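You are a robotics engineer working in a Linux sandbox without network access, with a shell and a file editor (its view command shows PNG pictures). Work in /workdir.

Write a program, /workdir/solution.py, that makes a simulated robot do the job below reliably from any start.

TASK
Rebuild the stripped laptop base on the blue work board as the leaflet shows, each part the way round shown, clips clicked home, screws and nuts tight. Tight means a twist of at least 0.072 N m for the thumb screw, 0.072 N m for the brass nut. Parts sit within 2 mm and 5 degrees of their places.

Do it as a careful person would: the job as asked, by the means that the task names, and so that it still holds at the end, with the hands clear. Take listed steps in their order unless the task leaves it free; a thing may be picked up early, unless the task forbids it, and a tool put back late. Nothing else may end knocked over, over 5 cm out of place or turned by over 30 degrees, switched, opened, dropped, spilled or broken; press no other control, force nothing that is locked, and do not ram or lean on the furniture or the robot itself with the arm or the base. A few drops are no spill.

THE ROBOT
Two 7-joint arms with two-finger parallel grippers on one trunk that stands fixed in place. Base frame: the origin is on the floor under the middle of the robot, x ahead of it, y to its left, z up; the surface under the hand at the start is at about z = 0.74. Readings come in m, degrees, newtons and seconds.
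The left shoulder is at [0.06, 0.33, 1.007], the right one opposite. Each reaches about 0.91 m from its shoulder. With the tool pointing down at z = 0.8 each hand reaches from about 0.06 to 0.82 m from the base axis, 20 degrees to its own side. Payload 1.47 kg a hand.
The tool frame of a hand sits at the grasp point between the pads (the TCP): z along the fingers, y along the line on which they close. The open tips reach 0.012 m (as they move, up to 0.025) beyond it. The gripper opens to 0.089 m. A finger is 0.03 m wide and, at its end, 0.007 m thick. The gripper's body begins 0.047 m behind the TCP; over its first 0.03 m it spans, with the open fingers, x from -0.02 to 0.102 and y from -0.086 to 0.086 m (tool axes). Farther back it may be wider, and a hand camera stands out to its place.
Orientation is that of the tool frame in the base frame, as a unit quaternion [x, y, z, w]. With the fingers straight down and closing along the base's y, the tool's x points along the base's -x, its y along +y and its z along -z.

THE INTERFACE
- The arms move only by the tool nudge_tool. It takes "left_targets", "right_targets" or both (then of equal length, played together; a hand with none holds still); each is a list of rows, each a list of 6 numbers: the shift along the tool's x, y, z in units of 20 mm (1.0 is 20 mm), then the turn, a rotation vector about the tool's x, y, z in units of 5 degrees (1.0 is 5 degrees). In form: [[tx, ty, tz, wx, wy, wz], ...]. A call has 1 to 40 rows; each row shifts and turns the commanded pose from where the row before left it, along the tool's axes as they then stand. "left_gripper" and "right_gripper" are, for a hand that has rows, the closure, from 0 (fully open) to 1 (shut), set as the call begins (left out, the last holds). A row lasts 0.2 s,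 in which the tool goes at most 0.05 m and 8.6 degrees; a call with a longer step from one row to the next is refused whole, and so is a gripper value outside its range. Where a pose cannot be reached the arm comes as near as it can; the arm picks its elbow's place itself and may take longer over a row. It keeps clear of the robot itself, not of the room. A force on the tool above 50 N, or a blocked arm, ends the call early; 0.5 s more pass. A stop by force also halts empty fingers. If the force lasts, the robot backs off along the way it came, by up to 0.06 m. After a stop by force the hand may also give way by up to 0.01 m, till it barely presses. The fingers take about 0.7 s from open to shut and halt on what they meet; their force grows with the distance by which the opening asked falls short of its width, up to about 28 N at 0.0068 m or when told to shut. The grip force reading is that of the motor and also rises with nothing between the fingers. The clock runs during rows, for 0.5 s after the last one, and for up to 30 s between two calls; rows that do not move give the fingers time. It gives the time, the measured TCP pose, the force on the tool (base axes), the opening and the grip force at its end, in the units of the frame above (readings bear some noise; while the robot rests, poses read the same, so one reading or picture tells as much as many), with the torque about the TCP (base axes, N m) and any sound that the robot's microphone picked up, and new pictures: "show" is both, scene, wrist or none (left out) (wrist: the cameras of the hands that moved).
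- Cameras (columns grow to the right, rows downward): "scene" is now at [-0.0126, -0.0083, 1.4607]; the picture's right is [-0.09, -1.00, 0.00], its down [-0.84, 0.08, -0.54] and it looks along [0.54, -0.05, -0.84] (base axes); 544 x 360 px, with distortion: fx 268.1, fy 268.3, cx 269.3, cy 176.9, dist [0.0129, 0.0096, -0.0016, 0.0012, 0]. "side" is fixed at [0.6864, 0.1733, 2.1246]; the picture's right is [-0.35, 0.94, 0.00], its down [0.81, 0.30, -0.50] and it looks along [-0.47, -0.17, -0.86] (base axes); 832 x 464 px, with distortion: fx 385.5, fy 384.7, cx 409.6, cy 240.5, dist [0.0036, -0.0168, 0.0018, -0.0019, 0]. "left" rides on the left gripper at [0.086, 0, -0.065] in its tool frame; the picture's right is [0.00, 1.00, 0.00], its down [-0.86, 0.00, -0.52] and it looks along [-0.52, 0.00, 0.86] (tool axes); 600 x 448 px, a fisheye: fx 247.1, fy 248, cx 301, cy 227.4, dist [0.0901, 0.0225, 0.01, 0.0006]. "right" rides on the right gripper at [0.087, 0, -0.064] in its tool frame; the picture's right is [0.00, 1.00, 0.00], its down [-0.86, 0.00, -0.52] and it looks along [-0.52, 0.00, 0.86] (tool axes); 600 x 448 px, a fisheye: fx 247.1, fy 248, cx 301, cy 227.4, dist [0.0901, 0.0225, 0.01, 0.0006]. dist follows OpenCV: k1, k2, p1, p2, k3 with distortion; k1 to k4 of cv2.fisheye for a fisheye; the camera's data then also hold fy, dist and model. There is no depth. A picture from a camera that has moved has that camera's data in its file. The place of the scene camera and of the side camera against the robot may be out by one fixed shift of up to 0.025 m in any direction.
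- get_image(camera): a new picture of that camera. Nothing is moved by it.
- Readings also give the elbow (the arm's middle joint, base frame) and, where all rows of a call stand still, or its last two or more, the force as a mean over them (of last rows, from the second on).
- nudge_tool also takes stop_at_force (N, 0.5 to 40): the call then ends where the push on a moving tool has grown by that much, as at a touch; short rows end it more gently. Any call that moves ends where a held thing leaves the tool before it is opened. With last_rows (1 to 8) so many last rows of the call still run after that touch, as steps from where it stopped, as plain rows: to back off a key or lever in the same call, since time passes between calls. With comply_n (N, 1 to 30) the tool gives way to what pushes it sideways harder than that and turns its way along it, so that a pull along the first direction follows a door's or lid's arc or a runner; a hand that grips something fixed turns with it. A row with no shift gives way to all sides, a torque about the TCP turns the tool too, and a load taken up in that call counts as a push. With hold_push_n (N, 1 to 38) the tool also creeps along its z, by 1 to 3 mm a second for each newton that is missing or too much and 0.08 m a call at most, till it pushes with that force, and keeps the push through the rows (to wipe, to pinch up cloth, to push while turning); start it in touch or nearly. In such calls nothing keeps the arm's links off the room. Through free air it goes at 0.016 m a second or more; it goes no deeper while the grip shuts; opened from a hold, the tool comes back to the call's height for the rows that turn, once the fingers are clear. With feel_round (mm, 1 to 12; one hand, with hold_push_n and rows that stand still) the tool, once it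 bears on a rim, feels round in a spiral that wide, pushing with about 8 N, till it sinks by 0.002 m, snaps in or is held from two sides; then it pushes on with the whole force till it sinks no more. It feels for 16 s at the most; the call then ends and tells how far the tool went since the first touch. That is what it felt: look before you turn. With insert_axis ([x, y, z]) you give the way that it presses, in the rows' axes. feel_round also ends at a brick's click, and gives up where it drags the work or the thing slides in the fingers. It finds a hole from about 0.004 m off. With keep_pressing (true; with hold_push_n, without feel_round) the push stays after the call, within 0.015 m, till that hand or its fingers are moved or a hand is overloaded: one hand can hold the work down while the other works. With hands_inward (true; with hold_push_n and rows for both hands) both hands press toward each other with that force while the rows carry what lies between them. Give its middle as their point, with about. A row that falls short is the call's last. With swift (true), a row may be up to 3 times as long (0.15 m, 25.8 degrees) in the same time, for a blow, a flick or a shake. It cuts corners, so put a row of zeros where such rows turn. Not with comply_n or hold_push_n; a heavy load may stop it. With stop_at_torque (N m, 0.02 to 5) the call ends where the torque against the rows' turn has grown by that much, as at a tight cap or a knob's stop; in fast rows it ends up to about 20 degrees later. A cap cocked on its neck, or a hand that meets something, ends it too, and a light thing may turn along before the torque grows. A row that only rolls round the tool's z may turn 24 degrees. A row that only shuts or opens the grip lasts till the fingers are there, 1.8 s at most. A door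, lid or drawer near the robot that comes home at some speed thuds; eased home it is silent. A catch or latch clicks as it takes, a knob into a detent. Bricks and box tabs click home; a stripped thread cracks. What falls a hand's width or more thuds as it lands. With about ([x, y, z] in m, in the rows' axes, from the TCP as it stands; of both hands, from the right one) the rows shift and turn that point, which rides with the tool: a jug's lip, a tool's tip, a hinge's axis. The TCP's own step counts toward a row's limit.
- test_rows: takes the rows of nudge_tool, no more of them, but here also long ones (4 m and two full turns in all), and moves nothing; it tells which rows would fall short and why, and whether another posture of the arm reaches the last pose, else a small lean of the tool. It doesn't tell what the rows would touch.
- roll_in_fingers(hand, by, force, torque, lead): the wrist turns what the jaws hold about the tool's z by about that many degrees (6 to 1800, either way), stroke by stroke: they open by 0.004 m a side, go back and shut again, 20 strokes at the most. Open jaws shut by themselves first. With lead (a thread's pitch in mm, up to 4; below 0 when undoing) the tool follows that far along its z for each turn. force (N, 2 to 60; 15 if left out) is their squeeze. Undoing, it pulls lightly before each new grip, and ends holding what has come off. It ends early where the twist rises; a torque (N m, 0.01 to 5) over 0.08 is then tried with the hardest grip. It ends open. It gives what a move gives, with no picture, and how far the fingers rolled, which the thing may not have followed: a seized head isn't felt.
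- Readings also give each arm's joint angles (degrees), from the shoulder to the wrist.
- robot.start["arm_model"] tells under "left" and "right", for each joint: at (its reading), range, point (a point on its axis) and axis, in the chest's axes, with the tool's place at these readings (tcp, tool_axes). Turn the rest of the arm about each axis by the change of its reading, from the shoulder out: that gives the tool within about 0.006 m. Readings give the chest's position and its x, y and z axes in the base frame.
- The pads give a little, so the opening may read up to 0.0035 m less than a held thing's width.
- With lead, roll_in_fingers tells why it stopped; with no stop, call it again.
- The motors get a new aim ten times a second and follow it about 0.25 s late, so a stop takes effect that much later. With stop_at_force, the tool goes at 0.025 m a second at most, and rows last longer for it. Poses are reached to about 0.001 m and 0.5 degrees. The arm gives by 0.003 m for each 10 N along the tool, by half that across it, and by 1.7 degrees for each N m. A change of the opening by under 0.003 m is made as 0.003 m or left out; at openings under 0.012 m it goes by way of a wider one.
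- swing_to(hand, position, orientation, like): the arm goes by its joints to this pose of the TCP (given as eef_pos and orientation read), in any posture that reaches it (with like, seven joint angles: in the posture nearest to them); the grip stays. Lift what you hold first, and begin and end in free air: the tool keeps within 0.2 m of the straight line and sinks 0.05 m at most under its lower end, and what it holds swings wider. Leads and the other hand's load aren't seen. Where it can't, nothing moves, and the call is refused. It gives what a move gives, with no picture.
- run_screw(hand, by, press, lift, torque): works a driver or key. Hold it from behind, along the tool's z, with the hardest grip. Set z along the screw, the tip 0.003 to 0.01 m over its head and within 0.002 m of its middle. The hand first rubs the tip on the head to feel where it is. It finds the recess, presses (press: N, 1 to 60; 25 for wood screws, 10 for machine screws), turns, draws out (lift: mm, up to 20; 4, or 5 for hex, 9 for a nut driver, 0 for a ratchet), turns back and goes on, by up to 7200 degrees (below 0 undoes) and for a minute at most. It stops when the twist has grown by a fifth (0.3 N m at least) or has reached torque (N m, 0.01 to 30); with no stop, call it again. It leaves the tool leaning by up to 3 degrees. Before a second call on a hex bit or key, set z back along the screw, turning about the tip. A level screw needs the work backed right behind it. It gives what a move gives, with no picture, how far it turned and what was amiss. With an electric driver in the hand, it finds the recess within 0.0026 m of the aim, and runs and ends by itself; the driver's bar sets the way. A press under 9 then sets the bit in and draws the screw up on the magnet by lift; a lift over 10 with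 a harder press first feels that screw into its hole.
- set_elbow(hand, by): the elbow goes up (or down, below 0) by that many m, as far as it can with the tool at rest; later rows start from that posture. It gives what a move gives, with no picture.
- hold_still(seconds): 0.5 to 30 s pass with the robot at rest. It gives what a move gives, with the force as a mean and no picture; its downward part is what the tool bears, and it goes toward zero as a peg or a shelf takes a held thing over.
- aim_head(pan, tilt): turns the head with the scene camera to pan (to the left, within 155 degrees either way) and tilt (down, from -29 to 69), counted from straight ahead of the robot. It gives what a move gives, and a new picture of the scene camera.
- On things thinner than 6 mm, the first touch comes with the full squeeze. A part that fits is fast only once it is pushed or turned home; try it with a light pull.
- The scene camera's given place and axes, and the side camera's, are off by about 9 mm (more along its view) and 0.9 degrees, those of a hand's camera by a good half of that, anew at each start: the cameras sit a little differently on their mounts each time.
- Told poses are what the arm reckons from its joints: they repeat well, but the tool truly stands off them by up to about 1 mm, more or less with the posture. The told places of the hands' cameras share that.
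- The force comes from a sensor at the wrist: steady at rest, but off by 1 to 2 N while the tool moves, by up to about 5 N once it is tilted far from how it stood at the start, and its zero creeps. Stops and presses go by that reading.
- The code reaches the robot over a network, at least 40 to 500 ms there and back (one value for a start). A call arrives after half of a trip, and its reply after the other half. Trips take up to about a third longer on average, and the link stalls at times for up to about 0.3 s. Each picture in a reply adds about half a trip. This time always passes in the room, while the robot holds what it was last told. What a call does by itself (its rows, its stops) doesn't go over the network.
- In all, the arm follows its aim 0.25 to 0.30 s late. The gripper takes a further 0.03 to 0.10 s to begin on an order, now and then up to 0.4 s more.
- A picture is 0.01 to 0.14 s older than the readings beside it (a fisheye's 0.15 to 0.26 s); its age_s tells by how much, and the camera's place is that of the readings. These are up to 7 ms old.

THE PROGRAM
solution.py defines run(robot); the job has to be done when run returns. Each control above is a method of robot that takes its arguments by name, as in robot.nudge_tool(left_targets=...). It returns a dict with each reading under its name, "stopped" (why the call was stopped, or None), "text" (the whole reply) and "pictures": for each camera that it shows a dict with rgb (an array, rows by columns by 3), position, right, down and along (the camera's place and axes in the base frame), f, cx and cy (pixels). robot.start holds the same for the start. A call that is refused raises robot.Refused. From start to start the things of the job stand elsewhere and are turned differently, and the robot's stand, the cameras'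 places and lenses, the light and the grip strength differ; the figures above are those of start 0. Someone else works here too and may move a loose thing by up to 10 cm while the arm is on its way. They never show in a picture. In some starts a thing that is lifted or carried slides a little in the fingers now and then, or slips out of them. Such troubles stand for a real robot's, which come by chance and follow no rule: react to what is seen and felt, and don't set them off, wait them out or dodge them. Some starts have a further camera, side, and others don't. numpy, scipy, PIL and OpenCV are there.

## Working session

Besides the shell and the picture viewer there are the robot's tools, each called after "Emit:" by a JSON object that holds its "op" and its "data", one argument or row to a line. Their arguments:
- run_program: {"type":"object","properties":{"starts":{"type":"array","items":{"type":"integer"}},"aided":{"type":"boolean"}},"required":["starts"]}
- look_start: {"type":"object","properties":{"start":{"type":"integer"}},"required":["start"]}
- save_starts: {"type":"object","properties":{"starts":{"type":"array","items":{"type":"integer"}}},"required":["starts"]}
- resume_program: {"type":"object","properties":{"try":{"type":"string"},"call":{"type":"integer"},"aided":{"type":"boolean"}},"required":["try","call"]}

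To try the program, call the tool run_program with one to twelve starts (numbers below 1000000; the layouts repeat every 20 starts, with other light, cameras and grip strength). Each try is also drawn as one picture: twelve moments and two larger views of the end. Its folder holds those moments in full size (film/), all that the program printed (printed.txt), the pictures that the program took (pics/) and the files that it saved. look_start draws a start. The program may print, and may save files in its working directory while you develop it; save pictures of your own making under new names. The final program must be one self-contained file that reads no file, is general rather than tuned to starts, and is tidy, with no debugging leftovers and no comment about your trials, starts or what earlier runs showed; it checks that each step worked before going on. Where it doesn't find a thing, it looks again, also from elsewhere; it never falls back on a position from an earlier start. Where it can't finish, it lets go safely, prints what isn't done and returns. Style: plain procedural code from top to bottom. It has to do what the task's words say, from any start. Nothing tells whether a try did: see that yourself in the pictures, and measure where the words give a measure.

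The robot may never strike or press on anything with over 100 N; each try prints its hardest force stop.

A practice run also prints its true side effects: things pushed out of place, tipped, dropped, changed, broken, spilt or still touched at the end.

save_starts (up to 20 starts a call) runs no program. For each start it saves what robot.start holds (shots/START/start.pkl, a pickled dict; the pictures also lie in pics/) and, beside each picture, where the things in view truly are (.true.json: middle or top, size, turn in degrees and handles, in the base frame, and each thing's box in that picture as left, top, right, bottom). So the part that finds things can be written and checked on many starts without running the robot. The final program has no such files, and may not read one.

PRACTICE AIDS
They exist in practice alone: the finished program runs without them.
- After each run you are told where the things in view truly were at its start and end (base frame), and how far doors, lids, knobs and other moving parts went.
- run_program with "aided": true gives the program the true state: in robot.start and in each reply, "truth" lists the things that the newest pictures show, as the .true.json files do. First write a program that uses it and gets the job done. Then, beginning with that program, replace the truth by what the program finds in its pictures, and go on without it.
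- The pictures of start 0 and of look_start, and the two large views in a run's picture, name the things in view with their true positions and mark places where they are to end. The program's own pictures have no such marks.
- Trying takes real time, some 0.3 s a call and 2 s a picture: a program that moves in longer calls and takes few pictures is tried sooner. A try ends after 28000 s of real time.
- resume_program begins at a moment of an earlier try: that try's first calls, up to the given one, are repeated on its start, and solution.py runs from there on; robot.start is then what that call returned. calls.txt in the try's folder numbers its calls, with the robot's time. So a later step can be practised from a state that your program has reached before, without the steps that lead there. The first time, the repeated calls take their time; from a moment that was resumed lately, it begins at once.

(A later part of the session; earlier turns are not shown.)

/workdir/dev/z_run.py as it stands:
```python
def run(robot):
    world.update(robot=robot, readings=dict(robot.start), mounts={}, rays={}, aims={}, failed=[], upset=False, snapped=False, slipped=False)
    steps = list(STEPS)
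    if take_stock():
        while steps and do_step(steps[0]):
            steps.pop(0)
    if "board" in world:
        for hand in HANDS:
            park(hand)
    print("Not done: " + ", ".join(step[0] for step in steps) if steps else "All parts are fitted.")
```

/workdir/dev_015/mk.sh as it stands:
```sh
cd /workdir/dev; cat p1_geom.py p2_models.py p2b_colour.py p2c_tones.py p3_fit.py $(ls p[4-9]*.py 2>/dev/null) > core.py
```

```bash
cd /workdir/dev && ls -la && wc -l p*.py z_run.py devhead.py && cat mk.sh build.sh && cat mkrun.py
```

```text
total 108696
drwxr-xr-x 3 agent agent     4096 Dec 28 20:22 .
drwxr-xr-x 8 agent agent     4096 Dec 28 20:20 ..
-rw-r--r-- 1 agent agent     4991 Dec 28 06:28 ba.py
-rw-r--r-- 1 agent agent    16101 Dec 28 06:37 ba_left.pkl
-rw-r--r-- 1 agent agent     8445 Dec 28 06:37 ba_right.pkl
-rw-r--r-- 1 agent agent     2895 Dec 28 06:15 base.py
-rw-r--r-- 1 agent agent      182 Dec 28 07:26 build.sh
-rw-r--r-- 1 agent agent 60536164 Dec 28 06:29 cal_005_start0.pkl
-rw-r--r-- 1 agent agent 47621812 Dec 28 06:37 cal_006_start0.pkl
-rw-r--r-- 1 agent agent   904302 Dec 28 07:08 col0.pkl
-rw-r--r-- 1 agent agent  1449845 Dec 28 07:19 col1.pkl
-rw-r--r-- 1 agent agent     3184 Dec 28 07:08 colstat.py
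-rw-r--r-- 1 agent agent   121046 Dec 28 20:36 core.py
-rw-r--r-- 1 agent agent     1809 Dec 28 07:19 cs2.py
-rw-r--r-- 1 agent agent     4673 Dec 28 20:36 data.py
-rw-r--r-- 1 agent agent    10974 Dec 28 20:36 devhead.py
-rw-r--r-- 1 agent agent    21560 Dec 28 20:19 drops.pkl
-rw-r--r-- 1 agent agent      406 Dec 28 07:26 e1.py
-rw-r--r-- 1 agent agent     1838 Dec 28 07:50 e2.py
-rw-r--r-- 1 agent agent   107139 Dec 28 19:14 e_run.py
-rw-r--r-- 1 agent agent      353 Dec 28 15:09 ed.py
-rw-r--r-- 1 agent agent      855 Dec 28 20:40 fa.txt
-rw-r--r-- 1 agent agent     8676 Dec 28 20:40 fall_a.pkl
-rw-r--r-- 1 agent agent     8490 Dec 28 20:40 fall_b.pkl
-rw-r--r-- 1 agent agent      850 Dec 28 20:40 fb.txt
-rw-r--r-- 1 agent agent     4069 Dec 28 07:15 found008_0.pkl
-rw-r--r-- 1 agent agent     4069 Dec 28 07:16 found008_2.pkl
-rw-r--r-- 1 agent agent     4069 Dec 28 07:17 found008_3.pkl
-rw-r--r-- 1 agent agent     4069 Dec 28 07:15 found008_4.pkl
-rw-r--r-- 1 agent agent     4069 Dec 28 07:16 found008_5.pkl
-rw-r--r-- 1 agent agent     4069 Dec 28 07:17 found008_9.pkl
-rw-r--r-- 1 agent agent     1762 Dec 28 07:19 gt.py
-rw-r--r-- 1 agent agent     3726 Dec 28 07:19 gt008_0.pkl
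-rw-r--r-- 1 agent agent     3726 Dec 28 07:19 gt008_2.pkl
-rw-r--r-- 1 agent agent     3726 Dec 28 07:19 gt008_3.pkl
-rw-r--r-- 1 agent agent     3726 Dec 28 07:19 gt008_4.pkl
-rw-r--r-- 1 agent agent     3726 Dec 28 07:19 gt008_5.pkl
-rw-r--r-- 1 agent agent     3726 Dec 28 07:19 gt008_9.pkl
-rw-r--r-- 1 agent agent      473 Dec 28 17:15 jj.py
-rw-r--r-- 1 agent agent      694 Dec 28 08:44 jt.py
-rw-r--r-- 1 agent agent      450 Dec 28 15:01 lg.sh
-rw-r--r-- 1 agent agent     1053 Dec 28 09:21 lint.py
-rw-r--r-- 1 agent agent     4047 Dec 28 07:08 mfit.py
-rw-r--r-- 1 agent agent      177 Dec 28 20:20 mk.sh
-rw-r--r-- 1 agent agent     1633 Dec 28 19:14 mkrun.py
-rw-r--r-- 1 agent agent     1622 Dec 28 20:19 mkset.py
-rw-r--r-- 1 agent agent     1404 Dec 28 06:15 mot.py
-rw-r--r-- 1 agent agent     4069 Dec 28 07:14 mounts008.pkl
drwxr-xr-x 4 agent agent     4096 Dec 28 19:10 old
-rw-r--r-- 1 agent agent     2915 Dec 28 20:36 p1_geom.py
-rw-r--r-- 1 agent agent    11940 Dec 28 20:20 p2_models.py
-rw-r--r-- 1 agent agent     1633 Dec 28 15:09 p2b_colour.py
-rw-r--r-- 1 agent agent     1494 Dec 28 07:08 p2c_tones.py
-rw-r--r-- 1 agent agent     8689 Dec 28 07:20 p3_fit.py
-rw-r--r-- 1 agent agent     8888 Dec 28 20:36 p4_robot.py
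-rw-r--r-- 1 agent agent    25236 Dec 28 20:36 p5_look.py
-rw-r--r-- 1 agent agent        0 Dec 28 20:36 p5b_fallen.py
-rw-r--r-- 1 agent agent     1768 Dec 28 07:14 p6_calib.py
-rw-r--r-- 1 agent agent    15926 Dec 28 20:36 p7_plan.py
-rw-r--r-- 1 agent agent    13731 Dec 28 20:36 p8_about.py
-rw-r--r-- 1 agent agent    28826 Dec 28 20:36 p9_handle.py
-rw-r--r-- 1 agent agent      973 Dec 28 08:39 rep.py
-rw-r--r-- 1 agent agent      457 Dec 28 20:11 rg.sh
-rw-r--r-- 1 agent agent    18780 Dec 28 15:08 sd.pkl
-rw-r--r-- 1 agent agent     1437 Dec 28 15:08 sd.py
-rw-r--r-- 1 agent agent    50526 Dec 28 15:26 sl.pkl
-rw-r--r-- 1 agent agent      424 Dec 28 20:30 t.py
-rw-r--r-- 1 agent agent     2238 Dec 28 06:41 t1.py
-rw-r--r-- 1 agent agent     2040 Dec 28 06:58 t2.py
-rw-r--r-- 1 agent agent      973 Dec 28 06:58 t2h.py
-rw-r--r-- 1 agent agent      628 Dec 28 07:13 tc.py
-rw-r--r-- 1 agent agent      710 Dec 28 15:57 td.py
-rw-r--r-- 1 agent agent     1699 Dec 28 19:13 tdrag.py
-rw-r--r-- 1 agent agent     1791 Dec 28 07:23 tf.py
-rw-r--r-- 1 agent agent     1667 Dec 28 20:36 tfall.py
-rw-r--r-- 1 agent agent     1224 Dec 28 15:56 tk.py
-rw-r--r-- 1 agent agent     2006 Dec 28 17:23 ts.py
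-rw-r--r-- 1 agent agent     1225 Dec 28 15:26 tsl.py
-rw-r--r-- 1 agent agent     1509 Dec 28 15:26 tsl2.py
-rw-r--r-- 1 agent agent     1151 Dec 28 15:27 tsl3.py
-rw-r--r-- 1 agent agent      757 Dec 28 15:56 tsl4.py
-rw-r--r-- 1 agent agent     3695 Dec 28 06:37 view.py
-rw-r--r-- 1 agent agent      446 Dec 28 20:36 z_run.py
    96 p1_geom.py
   222 p2_models.py
    33 p2b_colour.py
    31 p2c_tones.py
   152 p3_fit.py
   203 p4_robot.py
   452 p5_look.py
     0 p5b_fallen.py
    33 p6_calib.py
   300 p7_plan.py
   272 p8_about.py
   565 p9_handle.py
    10 z_run.py
   121 devhead.py
  2490 total
cd /workdir/dev; cat p1_geom.py p2_models.py p2b_colour.py p2c_tones.py p3_fit.py p4_robot.py p5_look.py p5b_fallen.py p6_calib.py p7_plan.py p8_about.py p9_handle.py > core.py
cd /workdir/dev; sh mk.sh; cat core.py devhead.py $1 > ../solution.py; python -c "import ast;ast.parse(open('../solution.py').read())"; python -m pyflakes ../solution.py 2>/dev/null
"""python mkrun.py 'plan dict or ALL' [states: L=path ...] -> e_run.py   (L f: fresh start with a saved stock)"""
import sys,pickle,zlib,base64
plans=sys.argv[1]; states={}; limit=int(sys.argv.pop(2))
if plans=='ALL': plans='{L: list(range(19)) for L in range(20)}'
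for a in sys.argv[2:]:
    L,p=a.split('='); st=pickle.load(open('/workdir/runs/'+p,'rb'))
    st['dev']={k:st['dev'][k] for k in ('calls','pics')}
    if 'stock' in p and L.endswith('f'): st['dev']={'calls':0,'pics':0}; st['fresh']=True; [t.update(misses=0,fumbles=0) for t in st['things']]; st['aims']={}
    states[int(L.rstrip('f'))]=base64.b64encode(zlib.compress(pickle.dumps(st))).decode()
open('/workdir/dev/e_run.py','w').write(f"""STATES={states!r}
LIMIT={limit}
PLANS={plans}
def run(robot):
    begin(robot)
    L = list(STATES)[0] if len(PLANS) == 1 and STATES else layout(robot)
    begin(robot, STATES.get(L)); world["layout"] = L
    try:
        if L not in STATES:
            if not take_stock(): print("NO STOCK"); return
            save_state("stock")
        elif world.pop("fresh", None):
            for hand in HANDS: swing(hand, parking_pose(hand, 180 - 140 * side_of(hand), 200))
        for i in PLANS[L]:
            if isinstance(i, str): exec(i); continue
            if isinstance(i, float): DEV["p"] = i; continue
            note("STEP", i, STEPS[i][0]); ok = do_step(STEPS[i]); save_state(i)
            if not ok: print("FAILED", i, STEPS[i][0]); note("FAILED", i)
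            if not ok and i in (7, 10, 11): break
        for hand in HANDS: park(hand)
        note("END")
    except Exception:
        traceback.print_exc()
""")
```

```bash
cd /workdir/dev && cat p1_geom.py p2_models.py
```

```text
"""Rebuilds the stripped laptop base, part by part, in the order of the leaflet."""
import functools
import itertools
import math
import re

import cv2
import numpy as np
from scipy.optimize import least_squares
from scipy.spatial.transform import Rotation

# Lengths are in mm and angles in degrees; metres appear only in the talk with the robot.
# A pose is a 4 x 4 matrix. A part's own frame has its origin under the part's middle and
# the axes that the laptop base has when the part is fitted: x to the back, y to the left.


# ---------------------------------------------------------------- poses and cameras

def shift(x=0.0, y=0.0, z=0.0):
    pose = np.eye(4)
    pose[:3, 3] = x, y, z
    return pose


def spin(vector):
    pose = np.eye(4)
    pose[:3, :3] = Rotation.from_rotvec(vector, degrees=True).as_matrix()
    return pose


def turn(axis, angle):
    return spin(np.eye(3)["xyz".index(axis)] * angle)


def inverse(pose):
    return np.linalg.inv(pose)


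def carry(pose, points):
    return np.asarray(points, float) @ pose[:3, :3].T + pose[:3, 3]


def unit(vectors):
    return vectors / (np.linalg.norm(vectors, axis=-1, keepdims=True) + 1e-12)


def rotation_of(pose):
    return Rotation.from_matrix(pose[:3, :3]).as_rotvec(degrees=True)


def yaw_of(pose):
    return math.degrees(math.atan2(pose[1, 0] - pose[0, 1], pose[0, 0] + pose[1, 1]))


def tilt_of(pose):
    return math.degrees(math.acos(np.clip(pose[2, 2], -1, 1)))


def close(first, second, distance, angle):
    off = inverse(first) @ second
    return np.linalg.norm(off[:3, 3]) <= distance and np.linalg.norm(rotation_of(off)) <= angle


def frame(origin, z, x):
    """A pose with its z along a direction and its x as near as can be to another."""
    pose = shift(*origin)
    y = unit(np.cross(z, x))
    pose[:3, :3] = np.array([np.cross(y, unit(z)), y, unit(z)]).T
    return pose


def wrap(angle, period=360.0):
    return (angle + period / 2) % period - period / 2


def project(view, points):
    """Pixels at which a view shows points that are given in the robot's frame."""
    q = (np.asarray(points, float) - view["pose"][:3, 3]) @ view["pose"][:3, :3]
    k = view["dist"]
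    if view["model"] == "fisheye":
        radius = np.hypot(q[..., 0], q[..., 1]) + 1e-9
        angle = np.arctan2(radius, q[..., 2])
        a2 = angle * angle
        scale = angle * (1 + a2 * (k[0] + a2 * (k[1] + a2 * (k[2] + a2 * k[3])))) / radius
    else:
        depth = np.maximum(q[..., 2], 1e-3)
        r2 = np.minimum((q[..., 0] ** 2 + q[..., 1] ** 2) / depth ** 2, 4.0)
        scale = (1 + r2 * (k[0] + r2 * k[1])) / depth
    return np.stack([q[..., 0] * scale * view["f"] + view["cx"], q[..., 1] * scale * view["fy"] + view["cy"]], -1)


def sample(image, pixels):
    pixels = pixels.astype(np.float32)
    return cv2.remap(image, pixels[..., 0], pixels[..., 1], cv2.INTER_LINEAR, borderMode=cv2.BORDER_REPLICATE)


# ---------------------------------------------------------------- shapes of the things

def prism(ring, z0, z1, top, side=None, place=np.eye(4)):
    """A convex solid: an anticlockwise outline raised from z0 to z1. With z0 == z1 it is a print."""
    ring = np.array(ring, float)
    count = len(ring)
    along = unit(np.roll(ring, -1, 0) - ring)
    normals = np.r_[np.c_[along[:, 1], -along[:, 0], np.zeros(count)], [[0, 0, 1], [0, 0, -1]]]
    printed = z0 == z1
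    upper = carry(place, np.c_[ring, np.full(count, z1 + 0.02 * printed)])
    lower = carry(place, np.c_[ring, np.full(count, z0)])
    normals = normals @ place[:3, :3].T
    edges = []
    for i in range(count):
        j = (i + 1) % count
        edges.append((upper[i], upper[j], normals[-2], normals[-2] if printed else normals[i], True))
        if not printed:
            edges.append((lower[i], lower[j], normals[-1], normals[i], True))
            edges.append((lower[j], upper[j], normals[i], normals[j], normals[i] @ normals[j] < 0.6))
    corners = np.r_[upper, lower]
    middle = (corners.min(0) + corners.max(0)) / 2
    return {"normals": normals, "limits": np.sum(normals * np.r_[upper, upper[:1], lower[:1]], 1),
            "colours": [side or top] * count + [top, side or top], "edges": edges, "corners": corners,
            "middle": middle, "radius": np.linalg.norm(corners - middle, axis=1).max(), "printed": printed}


def arc(x, y, radius, first, last, count):
    angles = np.radians(np.linspace(first, last, count))
    return list(zip(x + radius * np.cos(angles), y + radius * np.sin(angles)))


def box(x0, x1, y0, y1, z0, z1, top, side=None, corner=0.0):
    ring = [(x1, y1), (x0, y1), (x0, y0), (x1, y0)]
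    if corner:
        inset = [(x1 - corner, y1 - corner), (x0 + corner, y1 - corner), (x0 + corner, y0 + corner), (x1 - corner, y0 + corner)]
        ring = [p for i, (x, y) in enumerate(inset) for p in arc(x, y, corner, 90 * i, 90 * i + 90, 4)]
    return prism(ring, z0, z1, top, side)


def disc(x, y, radius, z0, z1, top, side=None, place=np.eye(4)):
    count = 24 if radius > 3 else 12
    return prism(arc(x, y, radius * (1 + 3.3 / count ** 2), 0, 360 - 360 / count, count), z0, z1, top, side, place)


def holes(places, radius, top):
    """The mouths of holes that go through a plate."""
    return [disc(x, side * y, radius, z, z, "hole", place=turn("x", 90 - 90 * side)) for x, y in places for side, z in ((1, top), (-1, 0))]


def oval(half_length, radius, z, colour):
    return prism(arc(0, half_length - radius, radius, 0, 180, 9) + arc(0, radius - half_length, radius, 180, 360, 9), z, z, colour)


def pipe(points, z, radius, colour):
    solids = []
    for (x0, y0), (x1, y1) in zip(points, points[1:]):
        place = shift(x0, y0, z) @ turn("z", math.degrees(math.atan2(y1 - y0, x1 - x0))) @ turn("y", 90)
        solids.append(disc(0, 0, radius, -0.4, math.hypot(x1 - x0, y1 - y0) + 0.4, colour, place=place))
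    return solids


def guides(x0, x1, y0, y1, z0, z1, leg, colour):
    """Four angles round the corners of a rectangle."""
    solids = []
    for x, inward_x in ((x0, 1), (x1, -1)):
        for y, inward_y in ((y0, 1), (y1, -1)):
            for length_x, length_y in ((leg, 0), (0, leg)):
                solids.append(box(*sorted([x - 2 * inward_x, x + length_x * inward_x]),
                                  *sorted([y - 2 * inward_y, y + length_y * inward_y]), z0, z1, colour))
    return solids


SHAPES = {
    "base": [
        box(-105, 105, -150, 150, -3, 0, "shell"),
        box(55, 97, -62, 130, 0, 0, "panel"), box(42, 94, -130, -78, 0, 0, "panel"),
        box(-76, 38, -145, 34.5, 0, 0, "panel"), box(-68, 22, 47, 113.5, 0, 0, "panel"),
        box(-57, 13, 98, 104, 0, 1.6, "black"), box(-57, 13, 56, 62, 0, 1.6, "black"),
        box(17.5, 20.5, 65, 95, 0, 5.5, "any"), box(28, 42, 80, 90, 0, 4.4, "plastic"),
        box(-55, 5, 141, 145.5, 0, 4.4, "plastic"), box(27, 45.7, 128.2, 149, 0, 4.3, "any"),
        *[disc(x, y, 4, 0, 4.4, "plastic") for x, y in ((35, 98), (35, 72), (1, 128), (-51, 128))],
        *[disc(x, y, 3.4, 0, 7, "plastic") for x, y in ((28, -138), (6, -20), (-46, -20), (-54, -100), (-8, -92))],
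        *[disc(x, y, 4.9, 0, 7, "plastic") for x, y in ((28, 22), (-64, -138))],
        *[disc(x, y, 2, 0, 13, "any") for x, y in ((28, 22), (-64, -138))],
        *[disc(-90, y, 2.2, 0, 9, "any") for y in (130, 70, -70, -130)],
        *[box(x - 4.4, x + 4.4, y - 4.4, y + 4.4, 0, 7, "brass", "plastic", 1.5) for x, y in ((28, -66), (-64, 22))],
        *guides(52, 100, -66.5, 134.5, 0, 6.8, 16, "plastic"), *guides(39.7, 96.3, -132.3, -75.7, 0, 5.2, 10, "plastic"),
        *guides(-61.4, 17.4, 52.6, 107.4, 0, 5.5, 10, "plastic"),
        *[box(x0, x1, 147.3, 150, 0, top, "shell") for x0, x1, top in ((-105, -64, 11.4), (-64, 27, 4), (48.5, 105, 11.4))],
        *[box(x0, x1, -150, -147.3, 0, top, "shell") for x0, x1, top in ((-105, -47, 11.4), (-47, 0, 7), (0, 105, 11.4))],
        box(-105, -102.3, -147.3, 147.3, 0, 4, "shell"),
        box(102.3, 105, -150, -67, 0, 11.4, "shell"), box(95, 105, 140, 150, 0, 14.3, "shell"), box(95, 105, -150, -145, 0, 14.3, "shell"),
        *[box(*sorted([x * x0, x * 113.5]), *sorted([y * y0, y * 158.5]), -3, 3.5, "shell")
          for x in (1, -1) for y in (1, -1) for x0, y0 in ((106, 120.5), (75, 151))]],
    "fan": [
        prism(arc(10, 10, 18, 0, 90, 8) + [(-28, 28), (-28, -28), (28, -28)], 0, 10, "casing", "black"),
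        disc(-1, 1, 16.7, 10, 10, "black"),
        box(-39, -28, -8, 8, 0, 3, "cream")],
    "speaker": [
        box(-8, 8, -24, 24, 0, 13, "charcoal", "black", corner=2),
        box(-6, 6, 24, 35, 0, 4.5, "blue"), box(-6, 6, -35, -24, 0, 4.5, "blue"),
        *holes([(0, 29.7), (0, -29.7)], 2.3, 4.5),
        oval(15.4, 5.6, 13.2, "trim"), oval(12.9, 3.9, 13.21, "charcoal")],
    "drive": [
        box(-39, 39, -27, 27, 0, 8, "white", "black", corner=2),
        box(23, 33, -22, 22, 8, 8, "blue"),
        box(35, 39, -13, 13, 8, 8, "gold")],
    "switch card": [
        box(-8, 8, -18, 18, 0, 2, "orange", corner=2),
        box(-7, 7, -7, 7, 2, 9, "steel"),
        disc(0, 0, 4, 9, 9, "black"),
        *holes([(0, 13), (0, -13)], 1.75, 2)],
    "port card": [
        box(-32, 32, -11, 11, 0, 1.6, "red", corner=2),
        box(3, 17, -3, 11, 1.6, 8.6, "steel"), box(-17, -3, -3, 11, 1.6, 8.6, "steel"),
        *holes([(26, -6), (-26, -6)], 1.8, 1.6)],
    "jack": [
        box(-7, 7, -8, 8, 0, 13, "black"),
        box(-7, 7, 2.2, 8, 13, 13, "orange"),
        box(-5, -1, -7.8, -4.4, 13, 13, "red"),
        disc(0, 6.5, 4.6, 8, 8, "orange", place=turn("z", 180) @ turn("x", 90)),
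        disc(0, 6.5, 2.6, 8.01, 8.01, "hole", place=turn("z", 180) @ turn("x", 90))],
    "mainboard": [
        box(-54, 54, -88, 88, 0, 1.6, "green", corner=3),
        *[disc(x, y, 5.2, 1.6, 1.6, "ring") for x, y in ((46, 80), (-46, 80), (46, -8), (-46, -80))],
        box(13, 35, 8, 68, 1.6, 4.6, "bed"), box(-39, -17, 8, 68, 1.6, 4.6, "bed"),
        box(39.8, 43.6, 11, 65, 1.6, 5.1, "cream"), box(-12.4, -8.6, 11, 65, 1.6, 5.1, "cream"),
        box(-10, 30, -54, -14, 1.6, 4.8, "cream"),
        box(-44.5, -23.5, -38, -14, 1.6, 4.6, "bed"),
        disc(-32, -59, 10, 1.6, 3.6, "bed"), box(-38, -26, -61, -57, 3.6, 3.6, "gold"),
        box(35.4, 44, -48.6, -19.6, 1.6, 8.6, "plastic"),
        box(7, 15, -88, -74, 1.6, 7.6, "steel"), box(-10, 5, -88, -74, 1.6, 8.6, "steel"), box(-28, -13, -88, -74, 1.6, 13.6, "steel"),
        *[disc(10, y, 3, 1.6, 8, "brass") for y in (-6, -62)], *[disc(10, y, 1.4, 8, 13, "steel") for y in (-6, -62)],
        *guides(8.7, 39.3, 3.7, 72.3, 1.6, 6.6, 7, "steel"), *guides(-43.3, -12.7, 3.7, 72.3, 1.6, 6.6, 7, "steel"),
        *guides(-47.8, -20.2, -41.3, -10.7, 1.6, 6.5, 6, "steel")],
    "screw": [
        disc(0, 0, 6.15, -9.6, -1.8, "any", "knurl", turn("x", 180)), disc(0, 0, 3.5, 0, 1.8, "knurl"), disc(0, 0, 1.45, -5.2, 0, "thread")],
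    "processor": [
        prism([(17.5, 17.5), (-11.5, 17.5), (-17.5, 11.5), (-17.5, -17.5), (17.5, -17.5)], 0, 1.5, "green"),
        prism([(-6.5, 17.5), (-11.5, 17.5), (-17.5, 11.5), (-17.5, 6.5)], 1.5, 1.5, "gold"),
        box(-11, 12.6, -12.6, 11, 1.5, 2.7, "white", corner=1.5)],
    "heat sink": [
        box(-16.7, 16.7, -19.7, 19.7, 0, 2, "copper", corner=1),
        box(-6, 6, 19.7, 34, 0, 1.6, "steel"), box(-6, 6, -34, -19.7, 0, 1.6, "steel"),
        *holes([(0, 28), (0, -28)], 1.9, 1.6),
        box(51, 100, -52.3, -42, -17, 1.5, "fins"),
        *pipe([(-13, 0), (16, 0), (28, -2.5), (35, -9), (38, -19), (39, -33), (43, -43), (54, -47), (100, -47)], 4.8, 2.9, "copper")],
    "nut": [
        disc(0, 0, 6.25, 1.2, 10, "brass", "dull brass"), disc(0, 0, 6.3, -1.5, -1.15, "brass", "dull brass", turn("x", 180)),
        disc(0, 0, 4.4, -1.2, 0, "brass", "dull brass", turn("x", 180)),
        *holes([(0, 0)], 1.6, 10)],
    "memory": [
        box(-15, 15, -34, 34, 1.2, 3, "green"),
        box(11, 15, -31.5, 9, 3, 3, "gold"), box(11, 15, 13, 32, 3, 3, "gold"),
        *[box(-12.4, 6.5, y - 6.5, y + 6.5, z, z + 1.2, "black") for y in (-24, -8, 8, 24) for z in (0, 3)]],
    "cell": [disc(0, 0, 10, 0, 3.2, "white", "steel")],
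    "radio card": [
        box(-13.5, 13.5, -15, 15, 0, 1.4, "blue"),
        box(9.5, 13.5, -13.5, 13.5, 1.4, 1.4, "any"),
        box(-10, 7, -12, 12, 1.4, 2.9, "white")],
    "battery": [
        box(-24, 24, -100, 100, 0, 18, "black", corner=1),
        box(-18.1, 18.1, -22, 78.3, 18, 18, "white"), box(-18.1, 18.1, 78.3, 92.2, 18, 18, "red"),
        box(-24, -17, -76, -54, 18, 18, "gold")],
    "board": [box(-200, 140, -440, 440, -11, -3, "board", "hole")],
    "pad": [box(-11, 11, -13, 13, 0, 17, "pink")],
    "sticker": [box(-6.5, 6.5, -45, 45, 0, 0.1, "cream")],
    "foam": [
        box(-11, 11, -45, 45, 0, 9, "pink"),
        *holes([(0, 25), (0, -25)], 1.7, 9)],
}


# The ways in which a thing can lie, if there are more than one.
LIES = {
    "speaker": [np.eye(4), turn("y", 25), turn("y", 90)],
    "jack": [np.eye(4), turn("y", 90), turn("y", -90), turn("x", 90), turn("x", -90), turn("y", 180)],
    "nut": [np.eye(4), turn("y", 90)],
    "screw": [turn("y", 90), turn("x", 180)],
    "heat sink": [np.eye(4), spin([-4, -9, 0]), spin([-7, -16, 0])],
}

# Further ways in which a thing may come to lie once it has slipped from the fingers.
OVERTURNED = turn("x", 180)
FALLEN_LIES = {
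    "speaker": [OVERTURNED], "switch card": [OVERTURNED, turn("y", 97)], "port card": [OVERTURNED, turn("x", -90)],
    "processor": [OVERTURNED], "memory": [OVERTURNED], "radio card": [OVERTURNED],
}

ROUND = ("screw", "nut", "cell")
SMALL = ("screw", "nut", "jack", "speaker")

# The turn about its own upright axis after which a thing looks the same again, if less than a full turn.
PERIODS = {"switch card": 180, "foam": 180, "sticker": 180}

# Turns after which a thing looks much the same, so that they have to be tried out.
QUARTERS = [turn("z", angle) for angle in (90, 180, 270)]
LOOKALIKES = {
    "fan": QUARTERS, "processor": QUARTERS, "radio card": QUARTERS, "switch card": [], "cell": [],
    "heat sink": [spin([8, 0, 0]), spin([-8, 0, 0]), spin([0, 8, 0]), spin([0, -8, 0])],
    "speaker": [turn("y", angle) for angle in (25, -25, 90, -90, 180)],
    "jack": [spin(vector) for vector in Rotation.create_group("O").as_rotvec(degrees=True)],
    "screw": [turn("z", angle) @ turn("y", 90) for angle in range(0, 360, 30)] + [turn("x", 180)],
    "nut": [turn("z", angle) @ turn("y", 90) for angle in range(0, 360, 30)] + [np.eye(4)],
}

# What turns a nut upside down in its place.
UPENDED = shift(0, 0, 10) @ turn("x", 180)


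def corners_of(solids, pose=np.eye(4)):
    return carry(pose, np.concatenate([solid["corners"] for solid in solids]))


def middle_of(name, pose):
    return carry(pose, SHAPES[name][0]["middle"])


def solids_of(thing):
    return thing.get("solids") or SHAPES[thing["name"]]
```

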